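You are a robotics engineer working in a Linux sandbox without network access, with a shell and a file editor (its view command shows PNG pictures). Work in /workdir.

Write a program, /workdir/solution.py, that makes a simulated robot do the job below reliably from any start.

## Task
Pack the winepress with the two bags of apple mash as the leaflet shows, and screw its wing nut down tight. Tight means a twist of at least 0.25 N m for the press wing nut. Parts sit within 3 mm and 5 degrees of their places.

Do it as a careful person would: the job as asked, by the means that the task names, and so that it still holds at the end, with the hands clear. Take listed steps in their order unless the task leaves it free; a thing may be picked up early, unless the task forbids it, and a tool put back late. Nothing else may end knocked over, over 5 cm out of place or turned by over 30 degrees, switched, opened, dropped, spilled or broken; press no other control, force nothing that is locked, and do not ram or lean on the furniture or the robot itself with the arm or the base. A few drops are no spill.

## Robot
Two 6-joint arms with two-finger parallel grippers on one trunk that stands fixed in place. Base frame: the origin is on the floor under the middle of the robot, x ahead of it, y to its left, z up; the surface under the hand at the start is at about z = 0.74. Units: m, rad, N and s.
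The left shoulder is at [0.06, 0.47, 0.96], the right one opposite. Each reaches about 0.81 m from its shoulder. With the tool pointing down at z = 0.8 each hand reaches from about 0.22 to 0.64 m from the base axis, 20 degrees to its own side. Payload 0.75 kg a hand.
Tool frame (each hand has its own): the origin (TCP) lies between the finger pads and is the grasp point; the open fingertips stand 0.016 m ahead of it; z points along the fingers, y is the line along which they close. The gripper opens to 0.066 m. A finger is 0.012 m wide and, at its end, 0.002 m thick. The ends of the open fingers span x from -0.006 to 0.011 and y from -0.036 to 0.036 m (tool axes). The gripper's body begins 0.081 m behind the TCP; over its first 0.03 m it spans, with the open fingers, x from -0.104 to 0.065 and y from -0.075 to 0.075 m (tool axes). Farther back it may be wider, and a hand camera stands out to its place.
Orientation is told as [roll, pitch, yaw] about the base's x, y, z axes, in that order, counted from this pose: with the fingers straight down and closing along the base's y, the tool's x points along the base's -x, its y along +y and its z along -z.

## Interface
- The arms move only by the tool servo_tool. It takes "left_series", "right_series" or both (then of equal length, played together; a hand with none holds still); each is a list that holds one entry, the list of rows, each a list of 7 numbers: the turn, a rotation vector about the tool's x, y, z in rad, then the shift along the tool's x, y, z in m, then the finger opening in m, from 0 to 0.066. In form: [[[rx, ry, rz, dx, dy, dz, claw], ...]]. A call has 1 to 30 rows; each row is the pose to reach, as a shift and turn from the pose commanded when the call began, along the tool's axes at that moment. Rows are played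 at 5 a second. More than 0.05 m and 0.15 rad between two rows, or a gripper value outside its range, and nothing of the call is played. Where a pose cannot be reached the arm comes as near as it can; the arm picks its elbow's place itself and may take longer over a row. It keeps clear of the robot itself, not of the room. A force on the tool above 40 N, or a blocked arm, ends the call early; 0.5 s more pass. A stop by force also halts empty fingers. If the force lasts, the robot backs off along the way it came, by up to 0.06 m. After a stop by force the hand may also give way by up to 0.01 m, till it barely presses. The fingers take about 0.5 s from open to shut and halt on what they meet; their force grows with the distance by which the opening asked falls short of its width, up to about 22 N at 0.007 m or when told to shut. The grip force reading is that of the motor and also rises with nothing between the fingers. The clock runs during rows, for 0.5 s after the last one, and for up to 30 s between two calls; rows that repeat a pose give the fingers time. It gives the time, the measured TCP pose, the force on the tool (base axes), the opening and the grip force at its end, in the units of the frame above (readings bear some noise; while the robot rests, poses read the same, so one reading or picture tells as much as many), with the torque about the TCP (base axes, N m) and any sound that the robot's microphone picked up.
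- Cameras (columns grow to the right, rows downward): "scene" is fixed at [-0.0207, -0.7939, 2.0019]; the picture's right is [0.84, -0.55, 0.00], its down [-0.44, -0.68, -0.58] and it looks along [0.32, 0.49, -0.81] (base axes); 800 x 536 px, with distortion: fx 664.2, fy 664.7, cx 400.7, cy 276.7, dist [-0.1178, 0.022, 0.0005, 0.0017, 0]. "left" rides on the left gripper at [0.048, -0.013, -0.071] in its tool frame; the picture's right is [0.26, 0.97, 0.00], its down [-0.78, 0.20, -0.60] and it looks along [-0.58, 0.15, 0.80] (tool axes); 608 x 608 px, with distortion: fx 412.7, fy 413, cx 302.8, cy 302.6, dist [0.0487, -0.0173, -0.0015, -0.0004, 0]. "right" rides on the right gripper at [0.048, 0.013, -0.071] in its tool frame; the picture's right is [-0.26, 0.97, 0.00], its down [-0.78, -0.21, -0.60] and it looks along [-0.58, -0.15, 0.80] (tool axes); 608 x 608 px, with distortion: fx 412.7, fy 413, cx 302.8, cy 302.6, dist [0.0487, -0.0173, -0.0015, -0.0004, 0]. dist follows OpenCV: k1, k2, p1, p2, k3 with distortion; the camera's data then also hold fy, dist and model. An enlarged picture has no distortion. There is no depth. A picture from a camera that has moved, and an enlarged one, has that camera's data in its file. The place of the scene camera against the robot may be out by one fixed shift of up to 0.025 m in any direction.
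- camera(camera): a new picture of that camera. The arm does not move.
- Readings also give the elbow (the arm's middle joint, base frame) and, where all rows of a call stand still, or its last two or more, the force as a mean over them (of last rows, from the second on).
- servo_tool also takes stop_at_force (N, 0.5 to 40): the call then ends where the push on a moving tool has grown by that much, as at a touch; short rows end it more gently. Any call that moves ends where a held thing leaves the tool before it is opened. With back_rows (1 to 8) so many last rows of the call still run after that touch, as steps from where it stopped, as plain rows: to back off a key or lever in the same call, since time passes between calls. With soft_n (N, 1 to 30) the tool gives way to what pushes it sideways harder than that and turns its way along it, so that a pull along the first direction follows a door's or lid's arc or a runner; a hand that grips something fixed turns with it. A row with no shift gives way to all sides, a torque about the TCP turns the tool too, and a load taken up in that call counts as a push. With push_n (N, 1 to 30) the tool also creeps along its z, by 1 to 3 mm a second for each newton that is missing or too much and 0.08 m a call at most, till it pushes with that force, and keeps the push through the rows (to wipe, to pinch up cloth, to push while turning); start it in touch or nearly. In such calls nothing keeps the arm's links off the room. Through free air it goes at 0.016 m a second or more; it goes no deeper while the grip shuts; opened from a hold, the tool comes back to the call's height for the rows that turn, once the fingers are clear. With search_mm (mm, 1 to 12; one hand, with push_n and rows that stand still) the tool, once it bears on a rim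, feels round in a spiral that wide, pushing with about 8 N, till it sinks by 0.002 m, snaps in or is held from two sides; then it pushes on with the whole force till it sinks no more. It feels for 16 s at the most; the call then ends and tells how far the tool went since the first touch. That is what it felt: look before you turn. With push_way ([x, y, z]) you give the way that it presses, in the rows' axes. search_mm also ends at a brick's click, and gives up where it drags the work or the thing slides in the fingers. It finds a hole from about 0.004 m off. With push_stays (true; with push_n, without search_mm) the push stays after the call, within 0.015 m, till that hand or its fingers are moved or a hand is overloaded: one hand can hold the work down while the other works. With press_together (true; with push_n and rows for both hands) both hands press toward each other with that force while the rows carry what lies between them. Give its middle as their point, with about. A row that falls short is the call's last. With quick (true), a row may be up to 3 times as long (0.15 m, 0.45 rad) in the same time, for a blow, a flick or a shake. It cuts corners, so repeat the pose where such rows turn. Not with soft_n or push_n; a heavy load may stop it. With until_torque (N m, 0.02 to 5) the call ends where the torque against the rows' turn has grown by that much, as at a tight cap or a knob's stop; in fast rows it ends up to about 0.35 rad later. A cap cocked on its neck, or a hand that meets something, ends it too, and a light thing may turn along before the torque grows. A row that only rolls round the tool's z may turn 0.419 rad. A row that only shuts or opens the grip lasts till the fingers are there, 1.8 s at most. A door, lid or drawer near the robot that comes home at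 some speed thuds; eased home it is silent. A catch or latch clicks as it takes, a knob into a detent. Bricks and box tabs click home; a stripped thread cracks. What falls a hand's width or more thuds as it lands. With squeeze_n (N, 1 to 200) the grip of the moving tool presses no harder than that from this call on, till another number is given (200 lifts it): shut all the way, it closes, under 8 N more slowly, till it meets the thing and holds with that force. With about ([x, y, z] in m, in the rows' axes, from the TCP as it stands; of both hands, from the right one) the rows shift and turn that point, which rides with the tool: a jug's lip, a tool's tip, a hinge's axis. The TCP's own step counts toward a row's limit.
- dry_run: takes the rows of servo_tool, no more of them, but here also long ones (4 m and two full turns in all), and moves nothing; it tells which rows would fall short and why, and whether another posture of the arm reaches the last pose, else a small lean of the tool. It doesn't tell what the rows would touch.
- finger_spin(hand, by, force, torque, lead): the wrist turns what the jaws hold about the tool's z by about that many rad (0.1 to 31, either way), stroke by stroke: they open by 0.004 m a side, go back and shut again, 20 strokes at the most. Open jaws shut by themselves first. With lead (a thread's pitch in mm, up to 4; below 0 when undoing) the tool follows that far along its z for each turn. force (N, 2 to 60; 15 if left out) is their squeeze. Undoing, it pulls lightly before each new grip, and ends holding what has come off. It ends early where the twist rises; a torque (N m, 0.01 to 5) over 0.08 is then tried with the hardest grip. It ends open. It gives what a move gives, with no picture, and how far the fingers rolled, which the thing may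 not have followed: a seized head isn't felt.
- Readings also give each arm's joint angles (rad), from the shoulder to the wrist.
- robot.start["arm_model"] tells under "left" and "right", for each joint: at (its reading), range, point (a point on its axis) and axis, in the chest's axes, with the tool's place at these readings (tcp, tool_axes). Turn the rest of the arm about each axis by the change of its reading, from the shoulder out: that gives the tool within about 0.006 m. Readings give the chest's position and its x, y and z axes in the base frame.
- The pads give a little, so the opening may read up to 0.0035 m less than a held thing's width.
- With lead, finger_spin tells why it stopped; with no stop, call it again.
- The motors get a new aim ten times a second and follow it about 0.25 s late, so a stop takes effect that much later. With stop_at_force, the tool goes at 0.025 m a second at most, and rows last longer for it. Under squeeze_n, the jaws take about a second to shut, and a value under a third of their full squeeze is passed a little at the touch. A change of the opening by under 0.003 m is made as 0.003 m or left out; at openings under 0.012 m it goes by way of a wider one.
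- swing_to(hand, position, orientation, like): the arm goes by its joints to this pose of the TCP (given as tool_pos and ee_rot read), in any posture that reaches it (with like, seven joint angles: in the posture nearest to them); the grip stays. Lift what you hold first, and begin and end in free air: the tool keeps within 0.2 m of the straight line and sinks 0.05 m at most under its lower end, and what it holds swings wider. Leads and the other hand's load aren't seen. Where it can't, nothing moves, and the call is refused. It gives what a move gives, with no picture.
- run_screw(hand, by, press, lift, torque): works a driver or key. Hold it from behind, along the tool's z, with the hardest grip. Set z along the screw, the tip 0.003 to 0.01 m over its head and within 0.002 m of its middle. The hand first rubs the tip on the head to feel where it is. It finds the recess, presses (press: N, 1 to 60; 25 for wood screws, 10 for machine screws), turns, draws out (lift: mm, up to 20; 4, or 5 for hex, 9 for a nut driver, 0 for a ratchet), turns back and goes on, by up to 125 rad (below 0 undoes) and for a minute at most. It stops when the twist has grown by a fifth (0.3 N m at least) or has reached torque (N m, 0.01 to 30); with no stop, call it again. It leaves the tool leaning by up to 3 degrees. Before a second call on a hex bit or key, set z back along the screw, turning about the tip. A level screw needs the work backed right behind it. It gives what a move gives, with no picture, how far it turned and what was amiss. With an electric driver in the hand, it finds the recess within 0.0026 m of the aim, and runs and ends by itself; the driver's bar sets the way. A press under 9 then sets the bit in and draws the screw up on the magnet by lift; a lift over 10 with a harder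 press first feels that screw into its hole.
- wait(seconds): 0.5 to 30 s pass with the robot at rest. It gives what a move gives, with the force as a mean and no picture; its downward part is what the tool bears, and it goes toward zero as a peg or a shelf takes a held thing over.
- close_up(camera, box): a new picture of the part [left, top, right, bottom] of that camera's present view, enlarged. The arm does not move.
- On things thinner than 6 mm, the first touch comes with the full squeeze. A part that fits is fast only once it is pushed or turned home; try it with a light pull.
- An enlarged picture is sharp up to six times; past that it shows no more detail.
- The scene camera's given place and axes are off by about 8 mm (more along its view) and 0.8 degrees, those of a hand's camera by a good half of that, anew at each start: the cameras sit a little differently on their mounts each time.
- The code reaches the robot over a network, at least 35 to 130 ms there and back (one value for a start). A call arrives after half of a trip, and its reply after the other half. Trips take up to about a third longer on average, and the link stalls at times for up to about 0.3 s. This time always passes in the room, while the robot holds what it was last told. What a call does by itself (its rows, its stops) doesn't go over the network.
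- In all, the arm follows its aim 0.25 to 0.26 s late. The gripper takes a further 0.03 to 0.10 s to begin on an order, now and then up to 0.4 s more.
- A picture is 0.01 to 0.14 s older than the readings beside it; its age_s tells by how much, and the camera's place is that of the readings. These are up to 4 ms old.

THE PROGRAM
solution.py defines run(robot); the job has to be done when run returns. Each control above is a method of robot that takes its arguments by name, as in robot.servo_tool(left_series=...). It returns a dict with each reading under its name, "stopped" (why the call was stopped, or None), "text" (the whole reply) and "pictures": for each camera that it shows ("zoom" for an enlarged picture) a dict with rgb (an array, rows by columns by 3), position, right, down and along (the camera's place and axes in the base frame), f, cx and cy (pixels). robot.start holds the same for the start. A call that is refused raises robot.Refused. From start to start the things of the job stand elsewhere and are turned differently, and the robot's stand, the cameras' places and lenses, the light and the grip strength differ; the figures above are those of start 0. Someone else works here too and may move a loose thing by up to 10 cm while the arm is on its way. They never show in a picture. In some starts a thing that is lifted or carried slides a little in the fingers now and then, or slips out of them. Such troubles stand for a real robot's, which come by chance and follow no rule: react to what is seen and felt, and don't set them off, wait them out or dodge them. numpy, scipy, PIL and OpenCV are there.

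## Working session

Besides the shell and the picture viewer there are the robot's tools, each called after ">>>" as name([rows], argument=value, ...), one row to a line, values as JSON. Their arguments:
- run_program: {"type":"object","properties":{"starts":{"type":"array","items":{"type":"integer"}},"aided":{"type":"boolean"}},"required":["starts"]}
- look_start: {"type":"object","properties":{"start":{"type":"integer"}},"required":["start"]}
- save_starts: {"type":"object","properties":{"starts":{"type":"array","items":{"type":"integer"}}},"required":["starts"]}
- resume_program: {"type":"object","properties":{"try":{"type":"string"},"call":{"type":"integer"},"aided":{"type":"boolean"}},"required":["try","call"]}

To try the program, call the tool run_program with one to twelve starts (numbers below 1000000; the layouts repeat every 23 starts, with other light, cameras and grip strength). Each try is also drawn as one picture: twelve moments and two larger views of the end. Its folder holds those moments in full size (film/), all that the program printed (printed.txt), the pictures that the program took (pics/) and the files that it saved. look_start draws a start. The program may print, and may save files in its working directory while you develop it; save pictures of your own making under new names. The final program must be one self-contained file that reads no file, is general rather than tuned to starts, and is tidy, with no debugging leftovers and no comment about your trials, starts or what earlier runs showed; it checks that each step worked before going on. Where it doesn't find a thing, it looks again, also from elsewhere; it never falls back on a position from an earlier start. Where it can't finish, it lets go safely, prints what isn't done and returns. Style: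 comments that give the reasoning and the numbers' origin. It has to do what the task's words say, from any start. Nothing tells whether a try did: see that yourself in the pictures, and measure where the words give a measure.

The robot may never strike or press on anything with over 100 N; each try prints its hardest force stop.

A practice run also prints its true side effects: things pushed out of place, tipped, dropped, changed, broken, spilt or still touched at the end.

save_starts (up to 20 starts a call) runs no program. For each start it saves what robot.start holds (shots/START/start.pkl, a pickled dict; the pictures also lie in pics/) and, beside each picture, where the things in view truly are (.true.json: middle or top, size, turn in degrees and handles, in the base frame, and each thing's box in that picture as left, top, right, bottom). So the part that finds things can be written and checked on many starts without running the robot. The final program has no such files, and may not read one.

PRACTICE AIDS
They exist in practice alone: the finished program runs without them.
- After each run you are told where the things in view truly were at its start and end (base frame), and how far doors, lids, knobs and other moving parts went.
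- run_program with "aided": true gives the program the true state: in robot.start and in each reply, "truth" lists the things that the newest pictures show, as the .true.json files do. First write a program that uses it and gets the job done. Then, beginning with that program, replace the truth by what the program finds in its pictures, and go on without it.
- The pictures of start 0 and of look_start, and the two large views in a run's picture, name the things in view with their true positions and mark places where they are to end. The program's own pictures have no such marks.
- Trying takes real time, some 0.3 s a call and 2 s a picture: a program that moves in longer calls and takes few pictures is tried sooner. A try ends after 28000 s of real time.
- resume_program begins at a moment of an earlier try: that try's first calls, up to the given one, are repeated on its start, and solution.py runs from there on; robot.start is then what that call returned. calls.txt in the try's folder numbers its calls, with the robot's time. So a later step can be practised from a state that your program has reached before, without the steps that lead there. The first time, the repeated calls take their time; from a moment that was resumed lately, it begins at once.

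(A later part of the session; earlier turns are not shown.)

>>> run_program(starts=[207,208,209,210,211,212,213,214,215,216,217,218], aided=false)

```text
start 207: the program ran to its end; ended at 1985 s after 1284 calls; force stops 0; side effects: none; picture: runs/036_start207/film.png
truly, at the start (base frame, m): apple mash bag middle [0.354, 0.063, 0.774], turned 133.0 degrees; basket half middle [0.536, 0.263, 0.785], turned 139.0 degrees; locking pin middle [0.407, -0.336, 0.768], turned -101.0 degrees; press board middle [0.366, 0.344, 0.755], turned -150.0 degrees; press block middle [0.33, -0.373, 0.751], turned -104.0 degrees; press block middle [0.508, -0.301, 0.751], turned -154.0 degrees; apple mash bag middle [0.468, 0.05, 0.774], turned 68.0 degrees; basket half middle [0.691, -0.431, 0.785], turned 94.0 degrees; locking pin middle [0.397, -0.387, 0.768], turned -101.0 degrees; press board middle [0.358, 0.204, 0.755], turned 5.0 degrees; press block middle [0.582, -0.215, 0.751], turned -136.0 degrees; press block middle [0.686, -0.282, 0.751], turned 172.0 degrees; press wing nut middle [0.341, -0.118, 0.757], turned -118.0 degrees; pin holder middle [0.402, -0.361, 0.755], turned -101.0 degrees
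truly, at the end (base frame, m): basket half middle [0.535, -0.099, 0.841], turned -90.0 degrees; locking pin middle [0.5, -0.174, 0.884], turned 91.0 degrees; press board middle [0.529, -0.1, 0.887], turned -90.0 degrees; press block middle [0.501, -0.072, 0.913], turned -1.0 degrees; press block middle [0.472, -0.101, 0.935], turned 91.0 degrees; apple mash bag middle [0.47, -0.101, 0.838], turned 90.0 degrees; basket half middle [0.465, -0.099, 0.841], turned 91.0 degrees; locking pin middle [0.5, -0.023, 0.884], turned 91.0 degrees; press board middle [0.471, -0.099, 0.887], turned 90.0 degrees; press block middle [0.528, -0.099, 0.935], turned -89.0 degrees; press block middle [0.5, -0.128, 0.913], turned 179.0 degrees; press wing nut middle [0.5, -0.1, 0.963], turned -133.0 degrees
Trying again: the bag is not where it was.
The wing nut is tight, at about 0.47 N m.

start 208: the program ran to its end; ended at 1888 s after 1238 calls; force stops 0; side effects: none; picture: runs/036_start208/film.png
truly, at the start (base frame, m): apple mash bag middle [0.346, 0.088, 0.774], turned 105.0 degrees; basket half middle [0.637, 0.295, 0.785], turned 75.0 degrees; locking pin middle [0.321, -0.141, 0.768], turned -74.0 degrees; press board middle [0.337, 0.264, 0.755], turned -51.0 degrees; press block middle [0.313, -0.429, 0.751], turned -124.0 degrees; press block middle [0.586, -0.325, 0.751], turned -85.0 degrees; apple mash bag middle [0.54, 0.122, 0.774], turned -48.0 degrees; basket half middle [0.597, -0.14, 0.785], turned 73.0 degrees; locking pin middle [0.335, -0.191, 0.768], turned -74.0 degrees; press board middle [0.462, 0.316, 0.755], turned -68.0 degrees; press block middle [0.47, -0.283, 0.751], turned -1.0 degrees; press block middle [0.506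, -0.381, 0.751], turned 98.0 degrees; press wing nut middle [0.452, -0.201, 0.757], turned 20.0 degrees; pin holder middle [0.328, -0.166, 0.755], turned -74.0 degrees
truly, at the end (base frame, m): basket half middle [0.485, -0.05, 0.841], turned -90.0 degrees; locking pin middle [0.45, 0.026, 0.884], turned -92.0 degrees; press board middle [0.421, -0.049, 0.887], turned 90.0 degrees; press block middle [0.451, -0.022, 0.913], turned 0.0 degrees; press block middle [0.478, -0.049, 0.935], turned -89.0 degrees; basket half middle [0.414, -0.05, 0.841], turned 90.0 degrees; locking pin middle [0.45, -0.125, 0.884], turned -90.0 degrees; press board middle [0.479, -0.05, 0.887], turned -90.0 degrees; press block middle [0.423, -0.051, 0.935], turned -89.0 degrees; press block middle [0.451, -0.077, 0.913], turned -1.0 degrees; press wing nut middle [0.45, -0.05, 0.963], turned 65.0 degrees; pin holder middle [0.328, -0.166, 0.755], turned -73.0 degrees
Trying again: the basket half is not where it was.
The wing nut is tight, at about 0.41 N m.

start 209: the program ran to its end; ended at 9660 s after 4556 calls; force stops 1, the hardest at 40 N; side effects: none; picture: runs/036_start209/film.png
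truly, at the start (base frame, m): apple mash bag middle [0.369, 0.16, 0.774], turned 29.0 degrees; basket half middle [0.498, 0.112, 0.785], turned -101.0 degrees; locking pin middle [0.343, -0.222, 0.768], turned -129.0 degrees; press board middle [0.326, 0.361, 0.755], turned 140.0 degrees; press block middle [0.509, -0.498, 0.751], turned 20.0 degrees; press block middle [0.444, -0.412, 0.751], turned -107.0 degrees; apple mash bag middle [0.296, -0.098, 0.774], turned 75.0 degrees; basket half middle [0.585, -0.157, 0.785], turned 86.0 degrees; locking pin middle [0.31, -0.262, 0.768], turned -129.0 degrees; press board middle [0.538, 0.361, 0.755], turned 130.0 degrees; press block middle [0.309, -0.393, 0.751], turned -65.0 degrees; press block middle [0.621, -0.412, 0.751], turned 55.0 degrees; press wing nut middle [0.573, -0.297, 0.757], turned -176.0 degrees; pin holder middle [0.327, -0.242, 0.755], turned -129.0 degrees
truly, at the end (base frame, m): apple mash bag middle [0.302, -0.11, 0.774], turned 97.0 degrees; basket half middle [0.498, 0.112, 0.785], turned -101.0 degrees; locking pin middle [0.343, -0.223, 0.768], turned -128.0 degrees; press board middle [0.326, 0.361, 0.755], turned 140.0 degrees; press block middle [0.509, -0.498, 0.751], turned 20.0 degrees; press block middle [0.444, -0.412, 0.751], turned -107.0 degrees; apple mash bag middle [0.374, -0.19, 0.798], turned 141.0 degrees; basket half middle [0.585, -0.157, 0.785], turned 86.0 degrees; press board middle [0.538, 0.361, 0.755], turned 130.0 degrees; press block middle [0.309, -0.393, 0.751], turned -65.0 degrees; press block middle [0.621, -0.412, 0.751], turned 55.0 degrees; press wing nut middle [0.573, -0.297, 0.757], turned -176.0 degrees; pin holder middle [0.327, -0.243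, 0.755], turned -129.0 degrees
Trying again: the bag keeps catching on its way in.
Trying again: the bag keeps catching on its way in.
Trying again: the right arm fell short of its goal.
Trying again: the bag does not go home.
Trying again: the bag is not seen in its place.
Trying again: the bag does not go home.
Trying again: the bag keeps catching on its way in.
Trying again: the bag keeps catching on its way in.
Trying again: the bag keeps catching on its way in.
Trying again: the bag keeps catching on its way in.
Trying again: the bag keeps catching on its way in.
Trying again: the right arm was stopped: stopped in row 5 (right hand): the force on the tool passed its limit at 40 N (the readings are from after the stop); the commanded pose is now the measured one.
Trying again: the bag keeps catching on its way in.
Trying again: the left arm can't reach there.
Trying again: the left arm can't reach there.
Trying again: the bag keeps catching on its way in.
Trying again: the bag keeps catching on its way in.
Trying again: the bag keeps catching on its way in.
Trying again: the bag keeps catching on its way in.
Trying again: the bag keeps catching on its way in.
Trying again: the right arm was stopped: stopped in row 5 (right hand): the held thing left the tool; the commanded pose is now the measured one.
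Trying again: the bag keeps catching on its way in.
Trying again: the bag keeps catching on its way in.
Stopping: it did not work out after many tries.
Not done: a bag is not in its place.
Not done: a bag is not in its place.
Not done: a basket half is not in its place.
Not done: a basket half is not in its place.
Not done: a pin is not in its place.
Not done: a pin is not in its place.
Not done: a board is not in its place.
Not done: a board is not in its place.
Not done: a block is not in its place.
Not done: a block is not in its place.
Not done: a block is not in its place.
Not done: a block is not in its place.
Not done: the wing nut is not tight.

start 210: the program ran to its end; ended at 2042 s after 1428 calls; force stops 0; side effects: none; picture: runs/036_start210/film.png
truly, at the start (base frame, m): apple mash bag middle [0.602, 0.038, 0.774], turned 142.0 degrees; basket half middle [0.687, 0.254, 0.785], turned -19.0 degrees; locking pin middle [0.381, -0.305, 0.768], turned -72.0 degrees; press board middle [0.45, 0.258, 0.755], turned 169.0 degrees; press block middle [0.306, -0.361, 0.751], turned 86.0 degrees; press block middle [0.509, -0.523, 0.751], turned -176.0 degrees; apple mash bag middle [0.348, -0.115, 0.774], turned 72.0 degrees; basket half middle [0.609, -0.215, 0.785], turned -91.0 degrees; locking pin middle [0.397, -0.355, 0.768], turned -72.0 degrees; press board middle [0.372, 0.089, 0.755], turned 74.0 degrees; press block middle [0.42, -0.464, 0.751], turned 175.0 degrees; press block middle [0.654, -0.386, 0.751], turned -112.0 degrees; press wing nut middle [0.507, -0.305, 0.757], turned -98.0 degrees; pin holder middle [0.389, -0.33, 0.755], turned -72.0 degrees
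truly, at the end (base frame, m): apple mash bag middle [0.533, -0.101, 0.838], turned -91.0 degrees; basket half middle [0.464, -0.1, 0.841], turned 90.0 degrees; locking pin middle [0.499, -0.025, 0.884], turned 89.0 degrees; press board middle [0.528, -0.1, 0.887], turned -91.0 degrees; press block middle [0.499, -0.129, 0.913], turned 179.0 degrees; press block middle [0.472, -0.102, 0.935], turned 90.0 degrees; apple mash bag middle [0.47, -0.1, 0.838], turned 89.0 degrees; basket half middle [0.534, -0.101, 0.841], turned -90.0 degrees; locking pin middle [0.499, -0.175, 0.884], turned 90.0 degrees; press board middle [0.471, -0.101, 0.887], turned 90.0 degrees; press block middle [0.5, -0.073, 0.913], turned 0.0 degrees; press block middle [0.528, -0.1, 0.935], turned -90.0 degrees; press wing nut middle [0.5, -0.1, 0.963], turned -138.0 degrees
Trying again: the bag is not where it was.
The wing nut is tight, at about 0.42 N m.

start 211: the program ran to its end; ended at 1767 s after 1226 calls; force stops 0; side effects: none; picture: runs/036_start211/film.png
truly, at the start (base frame, m): apple mash bag middle [0.337, 0.039, 0.774], turned 159.0 degrees; basket half middle [0.589, -0.053, 0.785], turned -66.0 degrees; locking pin middle [0.331, -0.259, 0.768], turned -107.0 degrees; press board middle [0.545, 0.103, 0.755], turned -23.0 degrees; press block middle [0.51, -0.582, 0.751], turned 40.0 degrees; press block middle [0.647, -0.42, 0.751], turned -102.0 degrees; apple mash bag middle [0.287, 0.211, 0.774], turned -90.0 degrees; basket half middle [0.55, -0.395, 0.785], turned 90.0 degrees; locking pin middle [0.316, -0.308, 0.768], turned -107.0 degrees; press board middle [0.568, 0.245, 0.755], turned 71.0 degrees; press block middle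 [0.376, -0.544, 0.751], turned -84.0 degrees; press block middle [0.307, -0.468, 0.751], turned 53.0 degrees; press wing nut middle [0.459, -0.325, 0.757], turned 79.0 degrees; pin holder middle [0.323, -0.284, 0.755], turned -107.0 degrees
truly, at the end (base frame, m): apple mash bag middle [0.42, -0.15, 0.838], turned 90.0 degrees; basket half middle [0.485, -0.15, 0.841], turned -90.0 degrees; locking pin middle [0.45, -0.225, 0.884], turned 89.0 degrees; press board middle [0.479, -0.15, 0.887], turned -90.0 degrees; press block middle [0.451, -0.178, 0.913], turned 0.0 degrees; press block middle [0.478, -0.148, 0.935], turned -89.0 degrees; apple mash bag middle [0.48, -0.15, 0.838], turned -90.0 degrees; basket half middle [0.415, -0.149, 0.841], turned 90.0 degrees; locking pin middle [0.45, -0.074, 0.884], turned 89.0 degrees; press board middle [0.421, -0.15, 0.887], turned 90.0 degrees; press block middle [0.45, -0.122, 0.913], turned 180.0 degrees; press block middle [0.423, -0.151, 0.935], turned -89.0 degrees; press wing nut middle [0.45, -0.15, 0.963], turned -116.0 degrees; pin holder middle [0.323, -0.283, 0.755], turned -107.0 degrees
Trying again: the left arm was stopped: stopped in row 16 (left hand): the held thing left the tool; the commanded pose is now the measured one.
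The wing nut is tight, at about 0.43 N m.

start 212: the program ran to its end; ended at 2075 s after 1406 calls; force stops 0; side effects: none; picture: runs/036_start212/film.png
truly, at the start (base frame, m): apple mash bag middle [0.392, 0.115, 0.774], turned -157.0 degrees; basket half middle [0.508, 0.254, 0.785], turned 29.0 degrees; locking pin middle [0.342, -0.099, 0.768], turned -81.0 degrees; press board middle [0.351, 0.393, 0.755], turned 140.0 degrees; press block middle [0.323, -0.421, 0.751], turned -101.0 degrees; press block middle [0.407, -0.398, 0.751], turned 16.0 degrees; apple mash bag middle [0.34, 0.214, 0.774], turned 166.0 degrees; basket half middle [0.622, -0.002, 0.785], turned -97.0 degrees; locking pin middle [0.35, -0.151, 0.768], turned -81.0 degrees; press board middle [0.646, 0.406, 0.755], turned 113.0 degrees; press block middle [0.443, -0.287, 0.751], turned 180.0 degrees; press block middle [0.563, -0.431, 0.751], turned 127.0 degrees; press wing nut middle [0.729, -0.328, 0.757], turned 75.0 degrees; pin holder middle [0.346, -0.125, 0.755], turned -81.0 degrees
truly, at the end (base frame, m): apple mash bag middle [0.53, 0.0, 0.838], turned -90.0 degrees; basket half middle [0.464, 0.0, 0.841], turned 90.0 degrees; locking pin middle [0.5, 0.075, 0.884], turned -91.0 degrees; press board middle [0.529, 0.0, 0.887], turned -90.0 degrees; press block middle [0.529, 0.0, 0.935], turned 89.0 degrees; press block middle [0.499, -0.028, 0.913], turned 179.0 degrees; apple mash bag middle [0.47, 0.0, 0.838], turned 90.0 degrees; basket half middle [0.536, 0.0, 0.841], turned -90.0 degrees; locking pin middle [0.5, -0.076, 0.884], turned 89.0 degrees; press board middle [0.471, 0.0, 0.887], turned 90.0 degrees; press block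 middle [0.472, -0.001, 0.935], turned 90.0 degrees; press block middle [0.501, 0.028, 0.913], turned 179.0 degrees; press wing nut middle [0.5, 0.0, 0.963], turned 40.0 degrees; pin holder middle [0.345, -0.124, 0.755], turned -81.0 degrees
Trying again: the board is not where it was.
Trying again: the right arm was stopped: stopped in row 10 (right hand): the arm was blocked; the commanded pose is now the measured one.
The wing nut is tight, at about 0.45 N m.

start 213: the program ran to its end; ended at 2074 s after 1380 calls; force stops 0; side effects: none; picture: runs/036_start213/film.png
truly, at the start (base frame, m): apple mash bag middle [0.412, -0.059, 0.774], turned -4.0 degrees; basket half middle [0.569, 0.13, 0.785], turned 74.0 degrees; locking pin middle [0.405, -0.207, 0.768], turned -102.0 degrees; press board middle [0.392, 0.067, 0.755], turned -95.0 degrees; press block middle [0.368, -0.35, 0.751], turned -111.0 degrees; press block middle [0.716, -0.209, 0.751], turned -120.0 degrees; apple mash bag middle [0.713, 0.318, 0.774], turned -169.0 degrees; basket half middle [0.573, -0.441, 0.785], turned 91.0 degrees; locking pin middle [0.395, -0.258, 0.768], turned -102.0 degrees; press board middle [0.433, 0.247, 0.755], turned -170.0 degrees; press block middle [0.486, -0.532, 0.751], turned -101.0 degrees; press block middle [0.452, -0.406, 0.751], turned -139.0 degrees; press wing nut middle [0.54, -0.233, 0.757], turned -179.0 degrees; pin holder middle [0.4, -0.233, 0.755], turned -102.0 degrees
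truly, at the end (base frame, m): apple mash bag middle [0.519, -0.1, 0.838], turned 90.0 degrees; basket half middle [0.585, -0.1, 0.841], turned -90.0 degrees; locking pin middle [0.549, -0.176, 0.884], turned 93.0 degrees; press board middle [0.579, -0.1, 0.887], turned -90.0 degrees; press block middle [0.579, -0.099, 0.935], turned -90.0 degrees; press block middle [0.522, -0.099, 0.935], turned -91.0 degrees; basket half middle [0.514, -0.101, 0.841], turned 89.0 degrees; locking pin middle [0.55, -0.025, 0.884], turned 91.0 degrees; press board middle [0.521, -0.1, 0.887], turned 90.0 degrees; press block middle [0.551, -0.072, 0.913], turned -180.0 degrees; press block middle [0.549, -0.127, 0.913], turned -1.0 degrees; press wing nut middle [0.55, -0.1, 0.963], turned -153.0 degrees
Trying again: the bag is not where it was.
Trying again: the bag is not where it was.
The wing nut is tight, at about 0.42 N m.

start 214: the program ran to its end; ended at 2059 s after 1339 calls; force stops 0; side effects: none; picture: runs/036_start214/film.png
truly, at the start (base frame, m): apple mash bag middle [0.316, -0.009, 0.774], turned 1.0 degrees; basket half middle [0.571, 0.132, 0.785], turned 164.0 degrees; locking pin middle [0.315, -0.27, 0.768], turned -113.0 degrees; press board middle [0.413, 0.328, 0.755], turned -90.0 degrees; press block middle [0.335, -0.614, 0.751], turned -105.0 degrees; press block middle [0.538, -0.604, 0.751], turned -43.0 degrees; apple mash bag middle [0.393, 0.055, 0.774], turned 180.0 degrees; basket half middle [0.575, -0.293, 0.785], turned 41.0 degrees; locking pin middle [0.295, -0.318, 0.768], turned -113.0 degrees; press board middle [0.343, 0.167, 0.755], turned 143.0 degrees; press block middle [0.297, -0.476, 0.751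], turned 157.0 degrees; press block middle [0.597, -0.505, 0.751], turned 139.0 degrees; press wing nut middle [0.429, -0.354, 0.757], turned -85.0 degrees; pin holder middle [0.305, -0.294, 0.755], turned -113.0 degrees
truly, at the end (base frame, m): apple mash bag middle [0.42, -0.151, 0.838], turned 90.0 degrees; basket half middle [0.414, -0.151, 0.841], turned 90.0 degrees; locking pin middle [0.448, -0.075, 0.884], turned 90.0 degrees; press board middle [0.421, -0.15, 0.887], turned 90.0 degrees; press block middle [0.45, -0.122, 0.913], turned 180.0 degrees; press block middle [0.422, -0.151, 0.935], turned 91.0 degrees; basket half middle [0.485, -0.15, 0.841], turned -90.0 degrees; locking pin middle [0.45, -0.226, 0.884], turned 92.0 degrees; press board middle [0.478, -0.15, 0.887], turned -90.0 degrees; press block middle [0.449, -0.177, 0.913], turned -1.0 degrees; press block middle [0.477, -0.148, 0.935], turned -89.0 degrees; press wing nut middle [0.45, -0.15, 0.963], turned -116.0 degrees; pin holder middle [0.305, -0.293, 0.755], turned -113.0 degrees
The wing nut is tight, at about 0.41 N m.

start 215: the program ran to its end; ended at 2260 s after 1535 calls; force stops 0; side effects: none; picture: runs/036_start215/film.png
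truly, at the start (base frame, m): apple mash bag middle [0.461, 0.085, 0.774], turned 71.0 degrees; basket half middle [0.625, 0.012, 0.785], turned 105.0 degrees; locking pin middle [0.375, -0.301, 0.768], turned -102.0 degrees; press board middle [0.353, 0.212, 0.755], turned -91.0 degrees; press block middle [0.294, -0.379, 0.751], turned -87.0 degrees; press block middle [0.378, -0.549, 0.751], turned -116.0 degrees; apple mash bag middle [0.378, -0.225, 0.774], turned -11.0 degrees; basket half middle [0.63, -0.568, 0.785], turned -166.0 degrees; locking pin middle [0.364, -0.352, 0.768], turned -102.0 degrees; press board middle [0.577, 0.275, 0.755], turned 109.0 degrees; press block middle [0.412, -0.448, 0.751], turned 154.0 degrees; press block middle [0.639, -0.31, 0.751], turned 49.0 degrees; press wing nut middle [0.468, -0.334, 0.757], turned 90.0 degrees; pin holder middle [0.37, -0.327, 0.755], turned -102.0 degrees
truly, at the end (base frame, m): apple mash bag middle [0.468, -0.149, 0.838], turned 90.0 degrees; basket half middle [0.464, -0.151, 0.841], turned 90.0 degrees; locking pin middle [0.499, -0.226, 0.884], turned 90.0 degrees; press board middle [0.471, -0.149, 0.887], turned 90.0 degrees; press block middle [0.499, -0.177, 0.913], turned 0.0 degrees; press block middle [0.528, -0.149, 0.935], turned 90.0 degrees; apple mash bag middle [0.531, -0.15, 0.838], turned -90.0 degrees; basket half middle [0.535, -0.15, 0.841], turned -90.0 degrees; locking pin middle [0.499, -0.075, 0.884], turned 91.0 degrees; press board middle [0.529, -0.15, 0.887], turned -91.0 degrees; press block middle [0.5, -0.121, 0.913], turned 2.0 degrees; press block middle [0.472, -0.152, 0.935], turned 91.0 degrees; press wing nut middle [0.5, -0.15, 0.963], turned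 42.0 degrees
Trying again: the right arm was stopped: stopped in row 10 (right hand): the held thing left the tool; the commanded pose is now the measured one.
The wing nut is tight, at about 0.44 N m.

start 216: the program ran to its end; ended at 2230 s after 1498 calls; force stops 0; side effects: none; picture: runs/036_start216/film.png
truly, at the start (base frame, m): apple mash bag middle [0.467, 0.164, 0.774], turned -113.0 degrees; basket half middle [0.623, 0.087, 0.785], turned -29.0 degrees; locking pin middle [0.434, -0.231, 0.768], turned -90.0 degrees; press board middle [0.426, 0.337, 0.755], turned -81.0 degrees; press block middle [0.475, -0.569, 0.751], turned -66.0 degrees; press block middle [0.5, -0.471, 0.751], turned 32.0 degrees; apple mash bag middle [0.391, -0.061, 0.774], turned 125.0 degrees; basket half middle [0.662, -0.47, 0.785], turned 20.0 degrees; locking pin middle [0.434, -0.283, 0.768], turned -90.0 degrees; press board middle [0.686, 0.258, 0.755], turned 1.0 degrees; press block middle [0.375, -0.496, 0.751], turned -85.0 degrees; press block middle [0.361, -0.232, 0.751], turned -112.0 degrees; press wing nut middle [0.608, -0.265, 0.757], turned 50.0 degrees; pin holder middle [0.434, -0.257, 0.755], turned -90.0 degrees
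truly, at the end (base frame, m): apple mash bag middle [0.58, -0.099, 0.838], turned -91.0 degrees; basket half middle [0.586, -0.099, 0.841], turned -90.0 degrees; locking pin middle [0.55, -0.024, 0.884], turned -86.0 degrees; press board middle [0.521, -0.1, 0.887], turned 90.0 degrees; press block middle [0.55, -0.128, 0.913], turned 179.0 degrees; press block middle [0.522, -0.101, 0.935], turned -90.0 degrees; apple mash bag middle [0.519, -0.1, 0.838], turned 89.0 degrees; basket half middle [0.514, -0.1, 0.841], turned 90.0 degrees; locking pin middle [0.55, -0.175, 0.884], turned 92.0 degrees; press board middle [0.579, -0.101, 0.887], turned -90.0 degrees; press block middle [0.55, -0.072, 0.913], turned 179.0 degrees; press block middle [0.578, -0.099, 0.935], turned -91.0 degrees; press wing nut middle [0.55, -0.1, 0.963], turned 42.0 degrees
Trying again: the board is not where it was.
Trying again: the left arm was stopped: stopped in row 26 (left hand): the held thing left the tool; the commanded pose is now the measured one.
Trying again: the left arm was stopped: stopped in row 13 (left hand): the held thing left the tool; the commanded pose is now the measured one.
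Trying again: the right arm was stopped: stopped in row 20 (right hand): the held thing left the tool; the commanded pose is now the measured one.
The wing nut is tight, at about 0.42 N m.

start 217: the program ran to its end; ended at 1823 s after 1141 calls; force stops 0; side effects: none; picture: runs/036_start217/film.png
truly, at the start (base frame, m): apple mash bag middle [0.308, -0.018, 0.774], turned -134.0 degrees; basket half middle [0.603, 0.026, 0.785], turned -88.0 degrees; locking pin middle [0.36, -0.329, 0.768], turned -121.0 degrees; press board middle [0.327, 0.204, 0.755], turned -131.0 degrees; press block middle [0.417, -0.472, 0.751], turned 3.0 degrees; press block middle [0.379, -0.538, 0.751], turned 23.0 degrees; apple mash bag middle [0.462, 0.156, 0.774], turned 132.0 degrees; basket half middle [0.579, -0.236, 0.785], turned 93.0 degrees; locking pin middle [0.333, -0.373, 0.768], turned -121.0 degrees; press board middle [0.555, 0.276, 0.755], turned 28.0 degrees; press block middle [0.558, -0.473, 0.751], turned 27.0 degrees; press block middle [0.318, -0.221, 0.751], turned 77.0 degrees; press wing nut middle [0.457, -0.309, 0.757], turned -81.0 degrees; pin holder middle [0.347, -0.351, 0.755], turned -121.0 degrees
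truly, at the end (base frame, m): basket half middle [0.485, -0.1, 0.841], turned -90.0 degrees; locking pin middle [0.45, -0.024, 0.884], turned 88.0 degrees; press board middle [0.421, -0.1, 0.887], turned 90.0 degrees; press block middle [0.45, -0.071, 0.913], turned 180.0 degrees; press block middle [0.45, -0.128, 0.913], turned 179.0 degrees; apple mash bag middle [0.421, -0.1, 0.838], turned 90.0 degrees; basket half middle [0.414, -0.099, 0.841], turned 90.0 degrees; locking pin middle [0.449, -0.175, 0.884], turned 91.0 degrees; press board middle [0.479, -0.101, 0.887], turned -90.0 degrees; press block middle [0.422, -0.1, 0.935], turned 90.0 degrees; press block middle [0.478, -0.1, 0.935], turned 89.0 degrees; press wing nut middle [0.45, -0.1, 0.963], turned -139.0 degrees
Trying again: the left arm was stopped: stopped in row 18 (left hand): the held thing left the tool; the commanded pose is now the measured one.
The wing nut is tight, at about 0.42 N m.

start 218: the program ran to its end; ended at 1967 s after 1276 calls; force stops 0; side effects: none; picture: runs/036_start218/film.png
truly, at the start (base frame, m): apple mash bag middle [0.304, -0.085, 0.774], turned 136.0 degrees; basket half middle [0.547, -0.022, 0.785], turned 57.0 degrees; locking pin middle [0.297, -0.331, 0.768], turned -82.0 degrees; press board middle [0.581, 0.219, 0.755], turned 167.0 degrees; press block middle [0.291, -0.542, 0.751], turned 96.0 degrees; press block middle [0.582, -0.467, 0.751], turned -24.0 degrees; apple mash bag middle [0.571, 0.112, 0.774], turned 4.0 degrees; basket half middle [0.626, -0.246, 0.785], turned 89.0 degrees; locking pin middle [0.305, -0.383, 0.768], turned -82.0 degrees; press board middle [0.444, 0.262, 0.755], turned 97.0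 degrees; press block middle [0.558, -0.387, 0.751], turned 38.0 degrees; press block middle [0.421, -0.528, 0.751], turned -123.0 degrees; press wing nut middle [0.415, -0.349, 0.757], turned -97.0 degrees; pin holder middle [0.301, -0.357, 0.755], turned -82.0 degrees
truly, at the end (base frame, m): basket half middle [0.485, -0.15, 0.841], turned -90.0 degrees; locking pin middle [0.45, -0.226, 0.884], turned -90.0 degrees; press board middle [0.479, -0.15, 0.887], turned -90.0 degrees; press block middle [0.451, -0.177, 0.913], turned 0.0 degrees; press block middle [0.422, -0.151, 0.935], turned 91.0 degrees; basket half middle [0.415, -0.151, 0.841], turned 90.0 degrees; locking pin middle [0.45, -0.075, 0.884], turned 90.0 degrees; press board middle [0.422, -0.15, 0.887], turned 90.0 degrees; press block middle [0.478, -0.148, 0.935], turned 91.0 degrees; press block middle [0.451, -0.122, 0.913], turned -180.0 degrees; press wing nut middle [0.45, -0.15, 0.963], turned -115.0 degrees; pin holder middle [0.301, -0.357, 0.755], turned -82.0 degrees
The wing nut is tight, at about 0.45 N m.
```

```bash
cd /workdir; sed -n 1,200p runs/036_start209/log.txt | grep -v "^\[.*\]    " | cut -c1-220 | sed -n 1,130p
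```

```text
[9 10] survey f49 press [ 0.48 -0.06] -126.8 area [ 0.24  1.   -0.74  0.64] cpu 11 missing ['bag', 'pin holder', 'board', 'pin']
[11 22] calib f52 left 148 1.00 res [0.3] j [0. 0. 0. 0. 0. 0.] b [0. 0. 0.] [0. 0. 0.] m [ 0.5 -2.2  4. ] [-0.  -0.1  0.2]
[13 23] calib f55 left 173 0.99 res [0.3 0.3] j [0. 0. 0. 0. 0. 0.] b [0. 0. 0.] [0. 0. 0.] m [ 0.6 -2.4  4.5] [-0.1 -0.1  0.2]
[15 27] calib f56 left 381 0.77 res [0.4 0.3 0.4] j [ 0.3 -0.6  0.7 -0.6 -5.2 -0.8] b [56. 73. -1.] [-0.   0.   0.1] m [ 0.5 -2.5  4.5] [-0.1 -0.1  0.2]
[17 33] calib f57 left 496 0.59 res [0.9 0.9 5.2 1.8] j [-2.7  6.2 -4.3  0.5  0.8 -2.8] b [66. 91. -2.] [-3.6  0.6 -1.2] m [ 0.7 -3.1  4.7] [-0.4 -0.2  0.2]
[20 41] calib f58 left 514 0.80 res [2.3 2.5 5.7 3.  5.8] j [-2.8  6.  -4.4  0.9  1.2 -3.3] b [66. 88. -1.] [-3.3  0.5 -1.2] m [ 1.8 -3.8  4.6] [-1.  -0.8  0.1]
[23 54] calib f59 left 509 0.80 res [ 1.7  2.   3.  12.8  6.8  4.9] j [-3.4  4.  -2.2  0.6  0.4 -3.3] b [77. 84. -7.] [-3.4  0.8 -1.4] m [ 1.2 -3.   4.3] [-0.4 -0.   0.3]
[27 68] calib f60 left 536 0.75 res [ 2.2  2.4  2.4 22.1  2.   3.1  3.4] j [-4.2  2.3 -1.2  0.3  0.4 -4.5] b [85. 84. -4.] [-2.   0.3 -1.4] m [ 1.7 -3.5  4.3] [-0.5 -0.3  0.2]
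[31 85] calib f61 left 534 0.82 res [ 1.3  1.3  1.6 25.3  1.8  2.3  4.   2.6] j [-4.5  1.7 -0.8  0.2  0.4 -4.7] b [88. 84. -3.] [-1.6  0.3 -1.4] m [ 1.2 -3.   4.7] [-0.3 -0.2  0.2]
[35 95] calib f62 left 581 0.79 res [ 1.2  1.2  1.8 27.5  1.6  1.8  2.8  2.1  2.5] j [-4.6  1.4 -0.7  0.2  0.4 -5. ] b [90. 84. -2.] [-1.3  0.2 -1.4] m [ 1.3 -2.7  4.9] [-0.3 -0.2  0.2]
[40 102] calib f68 right 162 0.93 res [0.3] j [0. 0. 0. 0. 0. 0.] b [0. 0. 0.] [0. 0. 0.] m [ 3.6 -1.9  2.7] [ 0.3  0.1 -0.1]
[44 107] calib f70 right 496 0.79 res [0.1 0.2] j [-3.6  0.9 -1.4  4.5  3.4  2. ] b [-1. 78.  1.] [-0.   0.  -1.1] m [ 3.6 -1.7  2.7] [ 0.4  0.1 -0.1]
[46 114] calib f71 right 423 0.76 res [0.4 0.4 0.6] j [-6.3 -0.3 -0.6  4.4  1.6 -0.6] b [-14.  89.  -1.] [-0.1  0.  -1.7] m [ 3.4 -1.9  2.7] [ 0.2  0.2 -0.1]
[48 119] calib f72 right 435 0.79 res [0.4 1.  1.3 1.2] j [-6.2 -0.3 -0.8  4.4  1.4 -0.5] b [-14.  86.  -1.] [-0.1  0.  -1.7] m [ 3.6 -1.8  2.8] [ 0.4  0.1 -0.1]
[52 134] calib f73 right 583 0.73 res [0.7 1.  1.4 1.4 0.9] j [-6.2 -0.1 -0.9  4.4  1.5 -0.5] b [-14.  86.  -1.] [-0.1 -0.1 -1.7] m [ 3.5 -2.   2.9] [ 0.4  0.2 -0.1]
[55 140] calib f74 right 554 0.80 res [1.4 1.2 2.  1.9 0.7 2.6] j [-6.3  0.  -1.   4.3  1.6 -0.5] b [-15.  87.  -2.] [ 0.  -0.  -1.7] m [ 3.8 -2.3  2.8] [ 0.4  0.2 -0.1]
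[58 149] calib f75 right 459 0.76 res [1.3 1.1 2.6 1.8 0.7 2.4 1.2] j [-6.3  0.1 -1.   4.3  1.6 -0.6] b [-15.  87.  -2.] [ 0.1  0.  -1.7] m [ 3.9 -2.1  2.9] [ 0.5  0.1 -0.1]
[60 152] calib f76 right 416 0.79 res [1.3 0.9 3.1 1.6 1.2 2.5 0.9 2.5] j [-6.3  0.  -1.   4.2  1.6 -0.6] b [-15.  87.  -2.] [ 0.2  0.1 -1.7] m [ 3.9 -2.   3. ] [ 0.6  0.1 -0.1]
[63 160] set up; errors win? boa? blo? blo? bas? bas? blo? blo? area [ 0.21  1.01 -0.76  0.65] cpu 21
[63 160] checkpoint 63
[68 160] LOSE block [ 0.64 -0.38  0.75]
[68 160] LOSE block [ 0.53 -0.46  0.75]
[68 160] LOSE block [ 0.46 -0.38  0.75]
[68 160] LOSE block [ 0.33 -0.36  0.75]
[68 160] EXAMINE [ 0.95 -0.65  0.76] 0
[75 182] EXAMINE [ 0.64 -0.38  0.76] 3
[75 182] MADE OUT f110 bag None
[75 182] MADE OUT f131 pin holder [ 0.48 -0.47  0.77] up [-0.08 -1.   -0.02] err ?
[75 182] MADE OUT f149 board None
[75 182] MADE OUT f173 block [ 0.61 -0.39  0.75] up [0. 0. 1.] err ?
[75 182] MADE OUT f197 block None
[75 182] MADE OUT f219 pin None
[83 221] EXAMINE [ 0.53 -0.46  0.76] 3
[83 221] MADE OUT f242 bag None
[83 221] MADE OUT f263 board None
[83 221] MADE OUT f287 block [ 0.43 -0.37  0.75] up [0. 0. 1.] err ?
[83 221] MADE OUT f311 block None
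[83 221] MADE OUT f334 pin None
[89 251] EXAMINE [ 0.46 -0.38  0.76] 3
[89 251] MADE OUT f357 bag None
[89 251] MADE OUT f378 board None
[89 251] MADE OUT f403 block [ 0.3  -0.33  0.75] up [-0.01 -1.    0.06] err ?
[89 251] MADE OUT f428 block None
[89 251] MADE OUT f451 pin None
[96 283] EXAMINE [ 0.33 -0.36  0.76] 3
[96 283] MADE OUT f474 bag None
[96 283] MADE OUT f495 board None
[96 283] MADE OUT f518 block None
[96 283] MADE OUT f540 pin None
[102 312] EXAMINE [ 0.31 -0.31  0.74] 3
[102 312] MADE OUT f563 bag None
[102 312] MADE OUT f583 board None
[102 312] MADE OUT f606 block None
[102 312] MADE OUT f627 pin None
[109 336] EXAMINE [ 0.44 -0.32  0.74] 3
[109 336] MADE OUT f650 bag None
[109 336] MADE OUT f671 board None
[109 336] MADE OUT f695 block None
[109 336] MADE OUT f718 pin None
[116 366] EXAMINE [ 0.51 -0.15  0.74] 3
[116 366] MADE OUT f743 bag None
[116 366] MADE OUT f766 board None
[116 366] MADE OUT f790 block None
[116 366] MADE OUT f812 pin None
[124 400] EXAMINE [ 0.48 -0.06  0.87] 3
[124 400] MADE OUT f837 bag None
[124 400] MADE OUT f860 board None
[124 400] MADE OUT f885 block None
[124 400] MADE OUT f908 pin None
[131 430] EXAMINE [ 0.39 -0.18  0.74] 3
[131 430] MADE OUT f933 bag [ 0.32 -0.04  0.78] up [0. 0. 1.] err ?
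[131 430] MADE OUT f956 bag None
[131 430] MADE OUT f976 board None
[131 430] MADE OUT f998 block None
[131 430] MADE OUT f1019 pin None
[137 462] EXAMINE [ 0.53 -0.19  0.74] 3
[137 462] MADE OUT f1044 bag None
[137 462] MADE OUT f1066 board None
[137 462] MADE OUT f1088 block [ 0.35 -0.19  0.75] up [-0.02  0.98  0.19] err ?
[137 462] MADE OUT f1110 pin None
[144 499] EXAMINE [ 0.62 -0.07  0.74] 3
[144 499] MADE OUT f1135 bag [ 0.74 -0.19  0.76] up [-0.92 -0.38  0.15] err ?
[144 499] MADE OUT f1157 board None
[144 499] MADE OUT f1179 pin None
[155 540] EXAMINE [0.57 0.06 0.74] 3
[155 540] MADE OUT f1203 board None
[155 540] MADE OUT f1224 pin None
[162 560] EXAMINE [0.42 0.08 0.74] 3
[162 560] MADE OUT f1248 board [0.58 0.14 0.78] up [ 0.84 -0.37 -0.38] err ?
[162 560] MADE OUT f1270 pin None
[171 586] EXAMINE [ 0.33 -0.04  0.74] 3
[171 586] MADE OUT f1294 pin None
[171 586] survey done; missing ['pin'] cpu 182
[171 586] PICK bag right [ 0.32 -0.04  0.77] site [ 30. -21.  50.] lean 20 
[175 598]   locate f1295 bag 85 1.00 err ?
[181 604]   locate f1296 bag 192 0.99 err ?
[187 610]   locate f1297 bag 339 1.00 err ?
[190 614]   load f1298 True 0.99 slid <-0.4 0.9 0.2 | -0.2 -0.1 -0.3> err ?  w 41.2 F [ 1.   0.7 -3.1]
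[195 631]   watch True [ 35. 218.  95.]
[197 631]   load f1300 True 0.93 slid <-0.3 1.0 -0.0 | 0.9 -0.2 -0.1> err ? f1299 357 0.94 fix [-0.5  0.2 -1. ] 0.14 w 41.2 F [ 0.4 -0.4 -1.6]
[200 632]   load f1302 True 0.92 slid <-0.3 0.8 -0.1 | 0.6 -0.5 0.0> err ? f1301 398 0.93 fix [ 0.   0.1 -0.4] 0.11 w 41.2 F [ 0.2  0.5 -3.8]
[200 632]  guided <-0.3 1.2 0.3 | -0.2 -0.0 0.0> true ?
[207 639]   load f1304 True 0.89 slid <-0.0 1.2 0.9 | 1.0 -0.8 0.5> err ? f1303 349 0.95 fix [-0.3  0.4 -0.6] 0.05 w 41.2 F [ 2.8  4.3 -0.7]
[214 644]   load f1306 True 0.89 slid <0.2 1.8 2.2 | 3.6 -1.1 1.0> err ? f1305 347 0.95 fix [-0.6  0.9 -0.5] 0.17 w 41.2 F [-1.1 -3.3  8.5]
[214 644]  CAUGHT <1.3 0.3 0.6 | 2.3 -0.4 0.2> true ?
[218 648]   load f1308 True 0.96 slid <0.1 2.3 2.3 | 6.0 -0.7 0.5> err ? f1307 337 0.94 fix [ 0.1  0.4 -0.3] 0.05 w 41.2 F [-0.5  0.  -3.8]
[223 652]   load f1310 True 0.95 slid <-0.1 2.1 1.9 | 6.4 -0.3 0.3> err ? f1309 313 0.96 fix [-0.2  0.2 -0.2] 0.18 w 41.2 F [ 0.6  1.7 -3.5]
[223 652]  guided <-0.2 0.2 0.1 | 0.6 0.1 -1.0> true ?
[227 655]   load f1312 True 0.89 slid <0.0 2.2 2.6 | 7.2 -0.5 0.7> err ? f1311 341 0.93 fix [-0.5  0.4 -1. ] 0.16 w 41.2 F [-6.6 -4.7 10. ]
[234 661]   load f1314 True 0.91 slid <0.0 2.7 3.3 | 8.4 -0.7 1.2> err ? f1313 342 0.90 fix [-0.1  0.1 -1.4] 0.07 w 41.2 F [ 1.2  1.6 -3.1]
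[241 667]   load f1316 True 0.91 slid <0.1 3.0 3.9 | 9.1 -0.9 1.7> err ? f1315 342 0.94 fix [ 0.2  0.3 -0.3] 0.11 w 41.2 F [-1.8 -1.1  4.2]
[241 667]  CAUGHT <-0.1 -0.3 1.1 | 0.9 -0.0 0.5> true ?
[245 670]   load f1318 True 0.97 slid <-0.0 3.1 3.7 | 11.2 -0.6 0.9> err ? f1317 375 0.95 fix [0.4 0.5 0.2] 0.19 w 41.2 F [ 0.1  0.9 -3.4]
[252 676]   load f1320 True 0.97 slid <-0.2 3.1 3.6 | 11.1 -0.4 0.7> err ? f1319 344 0.97 fix [ 0.3  0.  -0.5] 0.19 w 41.2 F [ 0.6  5.4 -4. ]
[252 676]  guided <-0.2 -1.3 -1.0 | 0.1 0.1 0.2> true ?
[256 680]   load f1322 True 0.92 slid <-0.0 2.9 3.9 | 10.7 -0.7 1.3> err ? f1321 336 0.94 fix [-0.8  0.7 -0.7] 0.18 w 40.9 F [-10.1  -4.5  10. ]
[259 681]   load f1324 True 0.90 slid <0.0 3.4 4.6 | 12.3 -1.0 1.7> err ? f1323 326 0.92 fix [-0.4  0.1 -1.1] 0.07 w 40.9 F [-5.4 -0.2 11.5]
[264 685]   load f1326 True 0.92 slid <0.1 3.7 4.9 | 13.2 -1.2 1.5> err ? f1325 321 0.94 fix [-0.7  0.7 -0.5] 0.22 w 40.9 F [-9.2 -1.7  6.4]
[264 685]  guided <-1.8 -2.0 1.3 | 0.7 -0.3 0.8> true ?
[267 687]   load f1328 True 0.94 slid <0.2 4.1 5.9 | 15.5 -1.6 1.8> err ? f1327 313 0.95 fix [-0.5  0.5 -0.8] 0.16 w 40.9 F [-12.1  -5.7  10.1]
[270 689]   load f1330 True 0.92 slid <0.2 5.0 7.5 | 19.2 -2.0 2.3> err ? f1329 324 0.93 fix [-0.3  0.3 -0.8] 0.10 w 40.9 F [-11.1  -4.2  13.9]
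[270 689]  CAUGHT <-0.9 -4.1 2.7 | 4.1 -0.6 1.1> true ?
[274 692]   load f1332 True 0.88 slid <0.2 6.0 9.3 | 23.8 -2.5 2.4> err ? f1331 269 0.87 fix [ 0.2 -0.1 -0.7] 0.06 w 40.9 F [-6.2  5.6 -8.1]
[274 692]  CAUGHT <-3.9 -8.3 1.3 | 4.3 -0.2 2.1> true ?
[278 696]   load f1334 True 0.84 slid <0.2 5.9 9.3 | 24.7 -2.2 1.9> err ? f1333 252 0.94 fix [-2.7 -1.3  1.5] 0.46 w 40.9 F [-6.5  6.2 -7.9]
[281 697]   load f1336 True 0.85 slid <0.1 5.8 8.8 | 23.7 -2.5 2.4> err ? f1335 291 0.90 fix [-1.1 -1.7  2.4] 0.54 w 40.9 F [-12.7  -1.6   1.1]
[285 700]   load f1338 True 0.94 slid <-0.1 5.6 8.1 | 24.9 -2.4 2.2> err ? f1337 290 0.86 fix [-0.   0.4 -0.1] 0.11 w 40.9 F [-14.2  -2.8   0.4]
[285 700]  guided <-7.9 -14.4 -1.9 | 1.7 0.4 1.7> true ?
[285 700] TROUBLE f1338 the bag keeps catching on its way in
[291 711]   load f1339 True 0.99 slid <0.2 5.4 8.8 | 25.3 -2.3 1.6> err ?  w 40.9 F [-1.2  1.5 -4.3]
```

View /workdir/runs/036_start209/film.png

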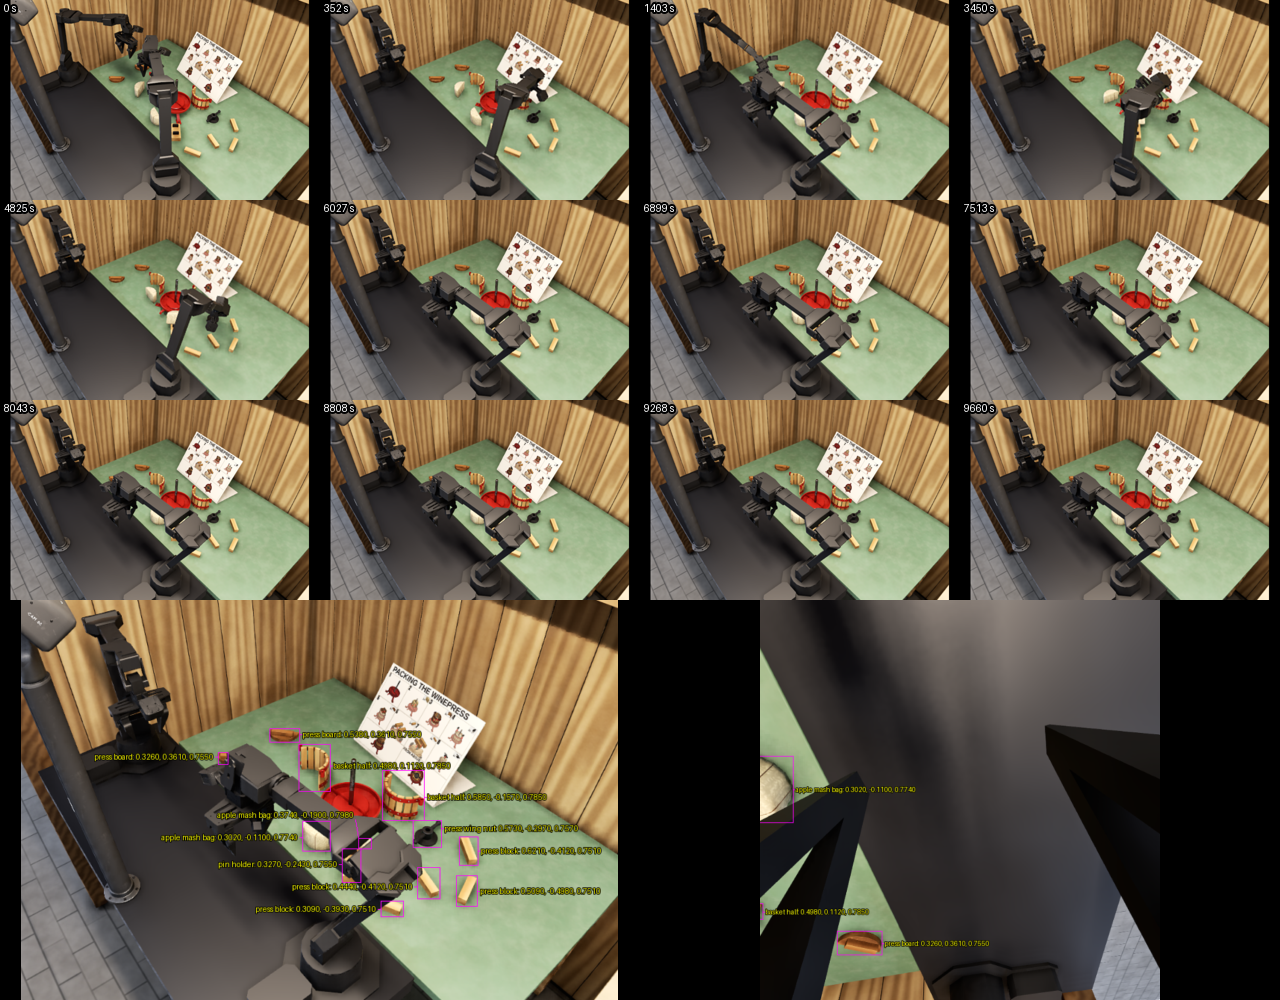

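```bash
cd /workdir && ls runs/036_start209/pics | head -12; head -12 runs/036_start209/calls.txt | cut -c1-260; head -12 runs/036_start209/log.txt | cut -c1-200; cat tools/mont.py; tail -2 runs/036_start2*/log.txt | grep done
```

```text
000_left.json
000_left.png
000_right.json
000_right.png
000_scene.json
000_scene.png
007_scene.json
007_scene.png
008_zoom.json
008_zoom.png
009_zoom.json
009_zoom.png
1 0.8 s swing_to
2 5.0 s servo_tool
3 5.9 s swing_to
4 10.1 s servo_tool
5 10.2 s camera
6 10.3 s close_up
7 10.4 s close_up
8 10.5 s close_up
9 10.7 s close_up
10 21.8 s servo_tool
11 21.9 s camera
12 23.4 s servo_tool
[9 10] survey f49 press [ 0.48 -0.06] -126.8 area [ 0.24  1.   -0.74  0.64] cpu 11 missing ['bag', 'pin holder', 'board', 'pin']
[9 10]     wing nut [ 0.59 -0.26  0.76] ?
[9 10]     board [0.57 0.42 0.75] ?
[9 10]     block [ 0.64 -0.38  0.75] ?
[9 10]     block [ 0.53 -0.46  0.75] ?
[9 10]     basket half [ 0.61 -0.12  0.79] ?
[9 10]     basket half [0.53 0.16 0.78] ?
[9 10]     block [ 0.46 -0.38  0.75] ?
[9 10]     block [ 0.33 -0.36  0.75] ?
[11 22] calib f52 left 148 1.00 res [0.3] j [0. 0. 0. 0. 0. 0.] b [0. 0. 0.] [0. 0. 0.] m [ 0.5 -2.2  4. ] [-0.  -0.1  0.2]
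[13 23] calib f55 left 173 0.99 res [0.3 0.3] j [0. 0. 0. 0. 0. 0.] b [0. 0. 0.] [0. 0. 0.] m [ 0.6 -2.4  4.5] [-0.1 -0.1  0.2]
[15 27] calib f56 left 381 0.77 res [0.4 0.3 0.4] j [ 0.3 -0.6  0.7 -0.6 -5.2 -0.8] b [56. 73. -1.] [-0.   0.   0.1] m [ 0.5 -2.5  4.5] [-0.1 -0.1  0.2]
import sys, cv2, numpy as np
out=sys.argv[1]; cols=int(sys.argv[2]); sc=float(sys.argv[3]); fs=sys.argv[4:]
ims=[cv2.imread(f) for f in fs]
ims=[cv2.resize(i,None,fx=sc,fy=sc,interpolation=cv2.INTER_AREA if sc<1 else cv2.INTER_CUBIC) for i in ims]
h=max(i.shape[0] for i in ims); w=max(i.shape[1] for i in ims)
rows=(len(ims)+cols-1)//cols
M=np.zeros((rows*h,cols*w,3),np.uint8)
for k,i in enumerate(ims):
    M[(k//cols)*h:(k//cols)*h+i.shape[0],(k%cols)*w:(k%cols)*w+i.shape[1]]=i
    cv2.putText(M,fs[k][-28:],((k%cols)*w+3,(k//cols)*h+14),0,0.45,(0,255,255),1)
cv2.imwrite(out,M)tail: option used in invalid context -- 2
```

View /workdir/runs/036_start209/pics/007_scene.png

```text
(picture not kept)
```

```bash
cd /workdir && cat dev/off.py | head -40; for f in runs/036_start2*/log.txt; do head -1 $f | cut -c1-150; tail -1 $f; done; ls runs/036_start209/f000*.jpg
```

```text
# offline: load src + hook, restore a checkpoint
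import os,sys,glob,time
os.environ['OPENBLAS_NUM_THREADS']='1'
os.makedirs('/tmp/off_start0',exist_ok=True); os.chdir('/tmp/off_start0')
for f in sorted(glob.glob('/workdir/src/*.py'))+['/workdir/dev/hook.py']: exec(compile(open(f).read(),f,'exec'))
class _Fake:
    start={}; Refused=Exception
def load(run,call): return restore(glob.glob('/workdir/runs/%s*/state_%d.pkl'%(run,call))[0],_Fake())
def desc(kind,k):
    g=kind.grasps[k]; return 'site%s z%s x%s'%((apply(g,PAD)/MM).round(),g[:3,2].round(2),g[:3,0].round(1))
[9 10] survey f32 press [ 0.49 -0.1 ] -0.5 area [ 0.27  1.02 -0.73  0.59] cpu 10 missing []
[1284 1985] done real 1507 cpu 208
[9 10] survey f33 press [ 0.46 -0.04] -0.1 area [ 0.24  0.97 -0.71  0.63] cpu 10 missing []
[1238 1887] done real 1340 cpu 165
[9 10] survey f49 press [ 0.48 -0.06] -126.8 area [ 0.24  1.   -0.74  0.64] cpu 11 missing ['bag', 'pin holder', 'board', 'pin']
[4556 9660] done real 6353 cpu 2123
[9 10] survey f32 press [ 0.49 -0.07] -0.8 area [ 0.27  1.   -0.74  0.6 ] cpu 9 missing []
[1428 2042] done real 1521 cpu 208
[9 10] survey f33 press [ 0.44 -0.18] -0.7 area [ 0.22  0.94 -0.85  0.49] cpu 9 missing []
[1226 1767] done real 1322 cpu 170
[9 10] survey f32 press [0.47 0.01] 0.2 area [ 0.25  0.99 -0.67  0.69] cpu 10 missing []
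[1406 2074] done real 1449 cpu 182
[9 10] survey f44 press [ 0.52 -0.11] 0.3 area [ 0.31  1.03 -0.77  0.55] cpu 13 missing []
[1380 2074] done real 1498 cpu 193
[9 10] survey f32 press [ 0.45 -0.1 ] 0.3 area [ 0.23  0.97 -0.77  0.58] cpu 9 missing []
[1339 2059] done real 1471 cpu 186
[9 10] survey f35 press [ 0.51 -0.15] 0.4 area [ 0.29  1.03 -0.82  0.52] cpu 11 missing ['block']
[1535 2260] done real 1560 cpu 200
[9 10] survey f31 press [ 0.52 -0.11] 0.7 area [ 0.29  1.04 -0.79  0.57] cpu 11 missing []
[1498 2230] done real 1568 cpu 212
[9 10] survey f33 press [ 0.45 -0.12] -1.3 area [ 0.22  0.95 -0.79  0.56] cpu 10 missing []
[1141 1823] done real 1356 cpu 183
[9 10] survey f34 press [ 0.45 -0.15] 0.3 area [ 0.23  0.97 -0.82  0.53] cpu 11 missing []
[1276 1966] done real 1421 cpu 192
runs/036_start209/f0001.jpg
runs/036_start209/f0002.jpg
runs/036_start209/f0003.jpg
runs/036_start209/f0004.jpg
runs/036_start209/f0005.jpg
runs/036_start209/f0006.jpg
runs/036_start209/f0007.jpg
runs/036_start209/f0008.jpg
runs/036_start209/f0009.jpg
```

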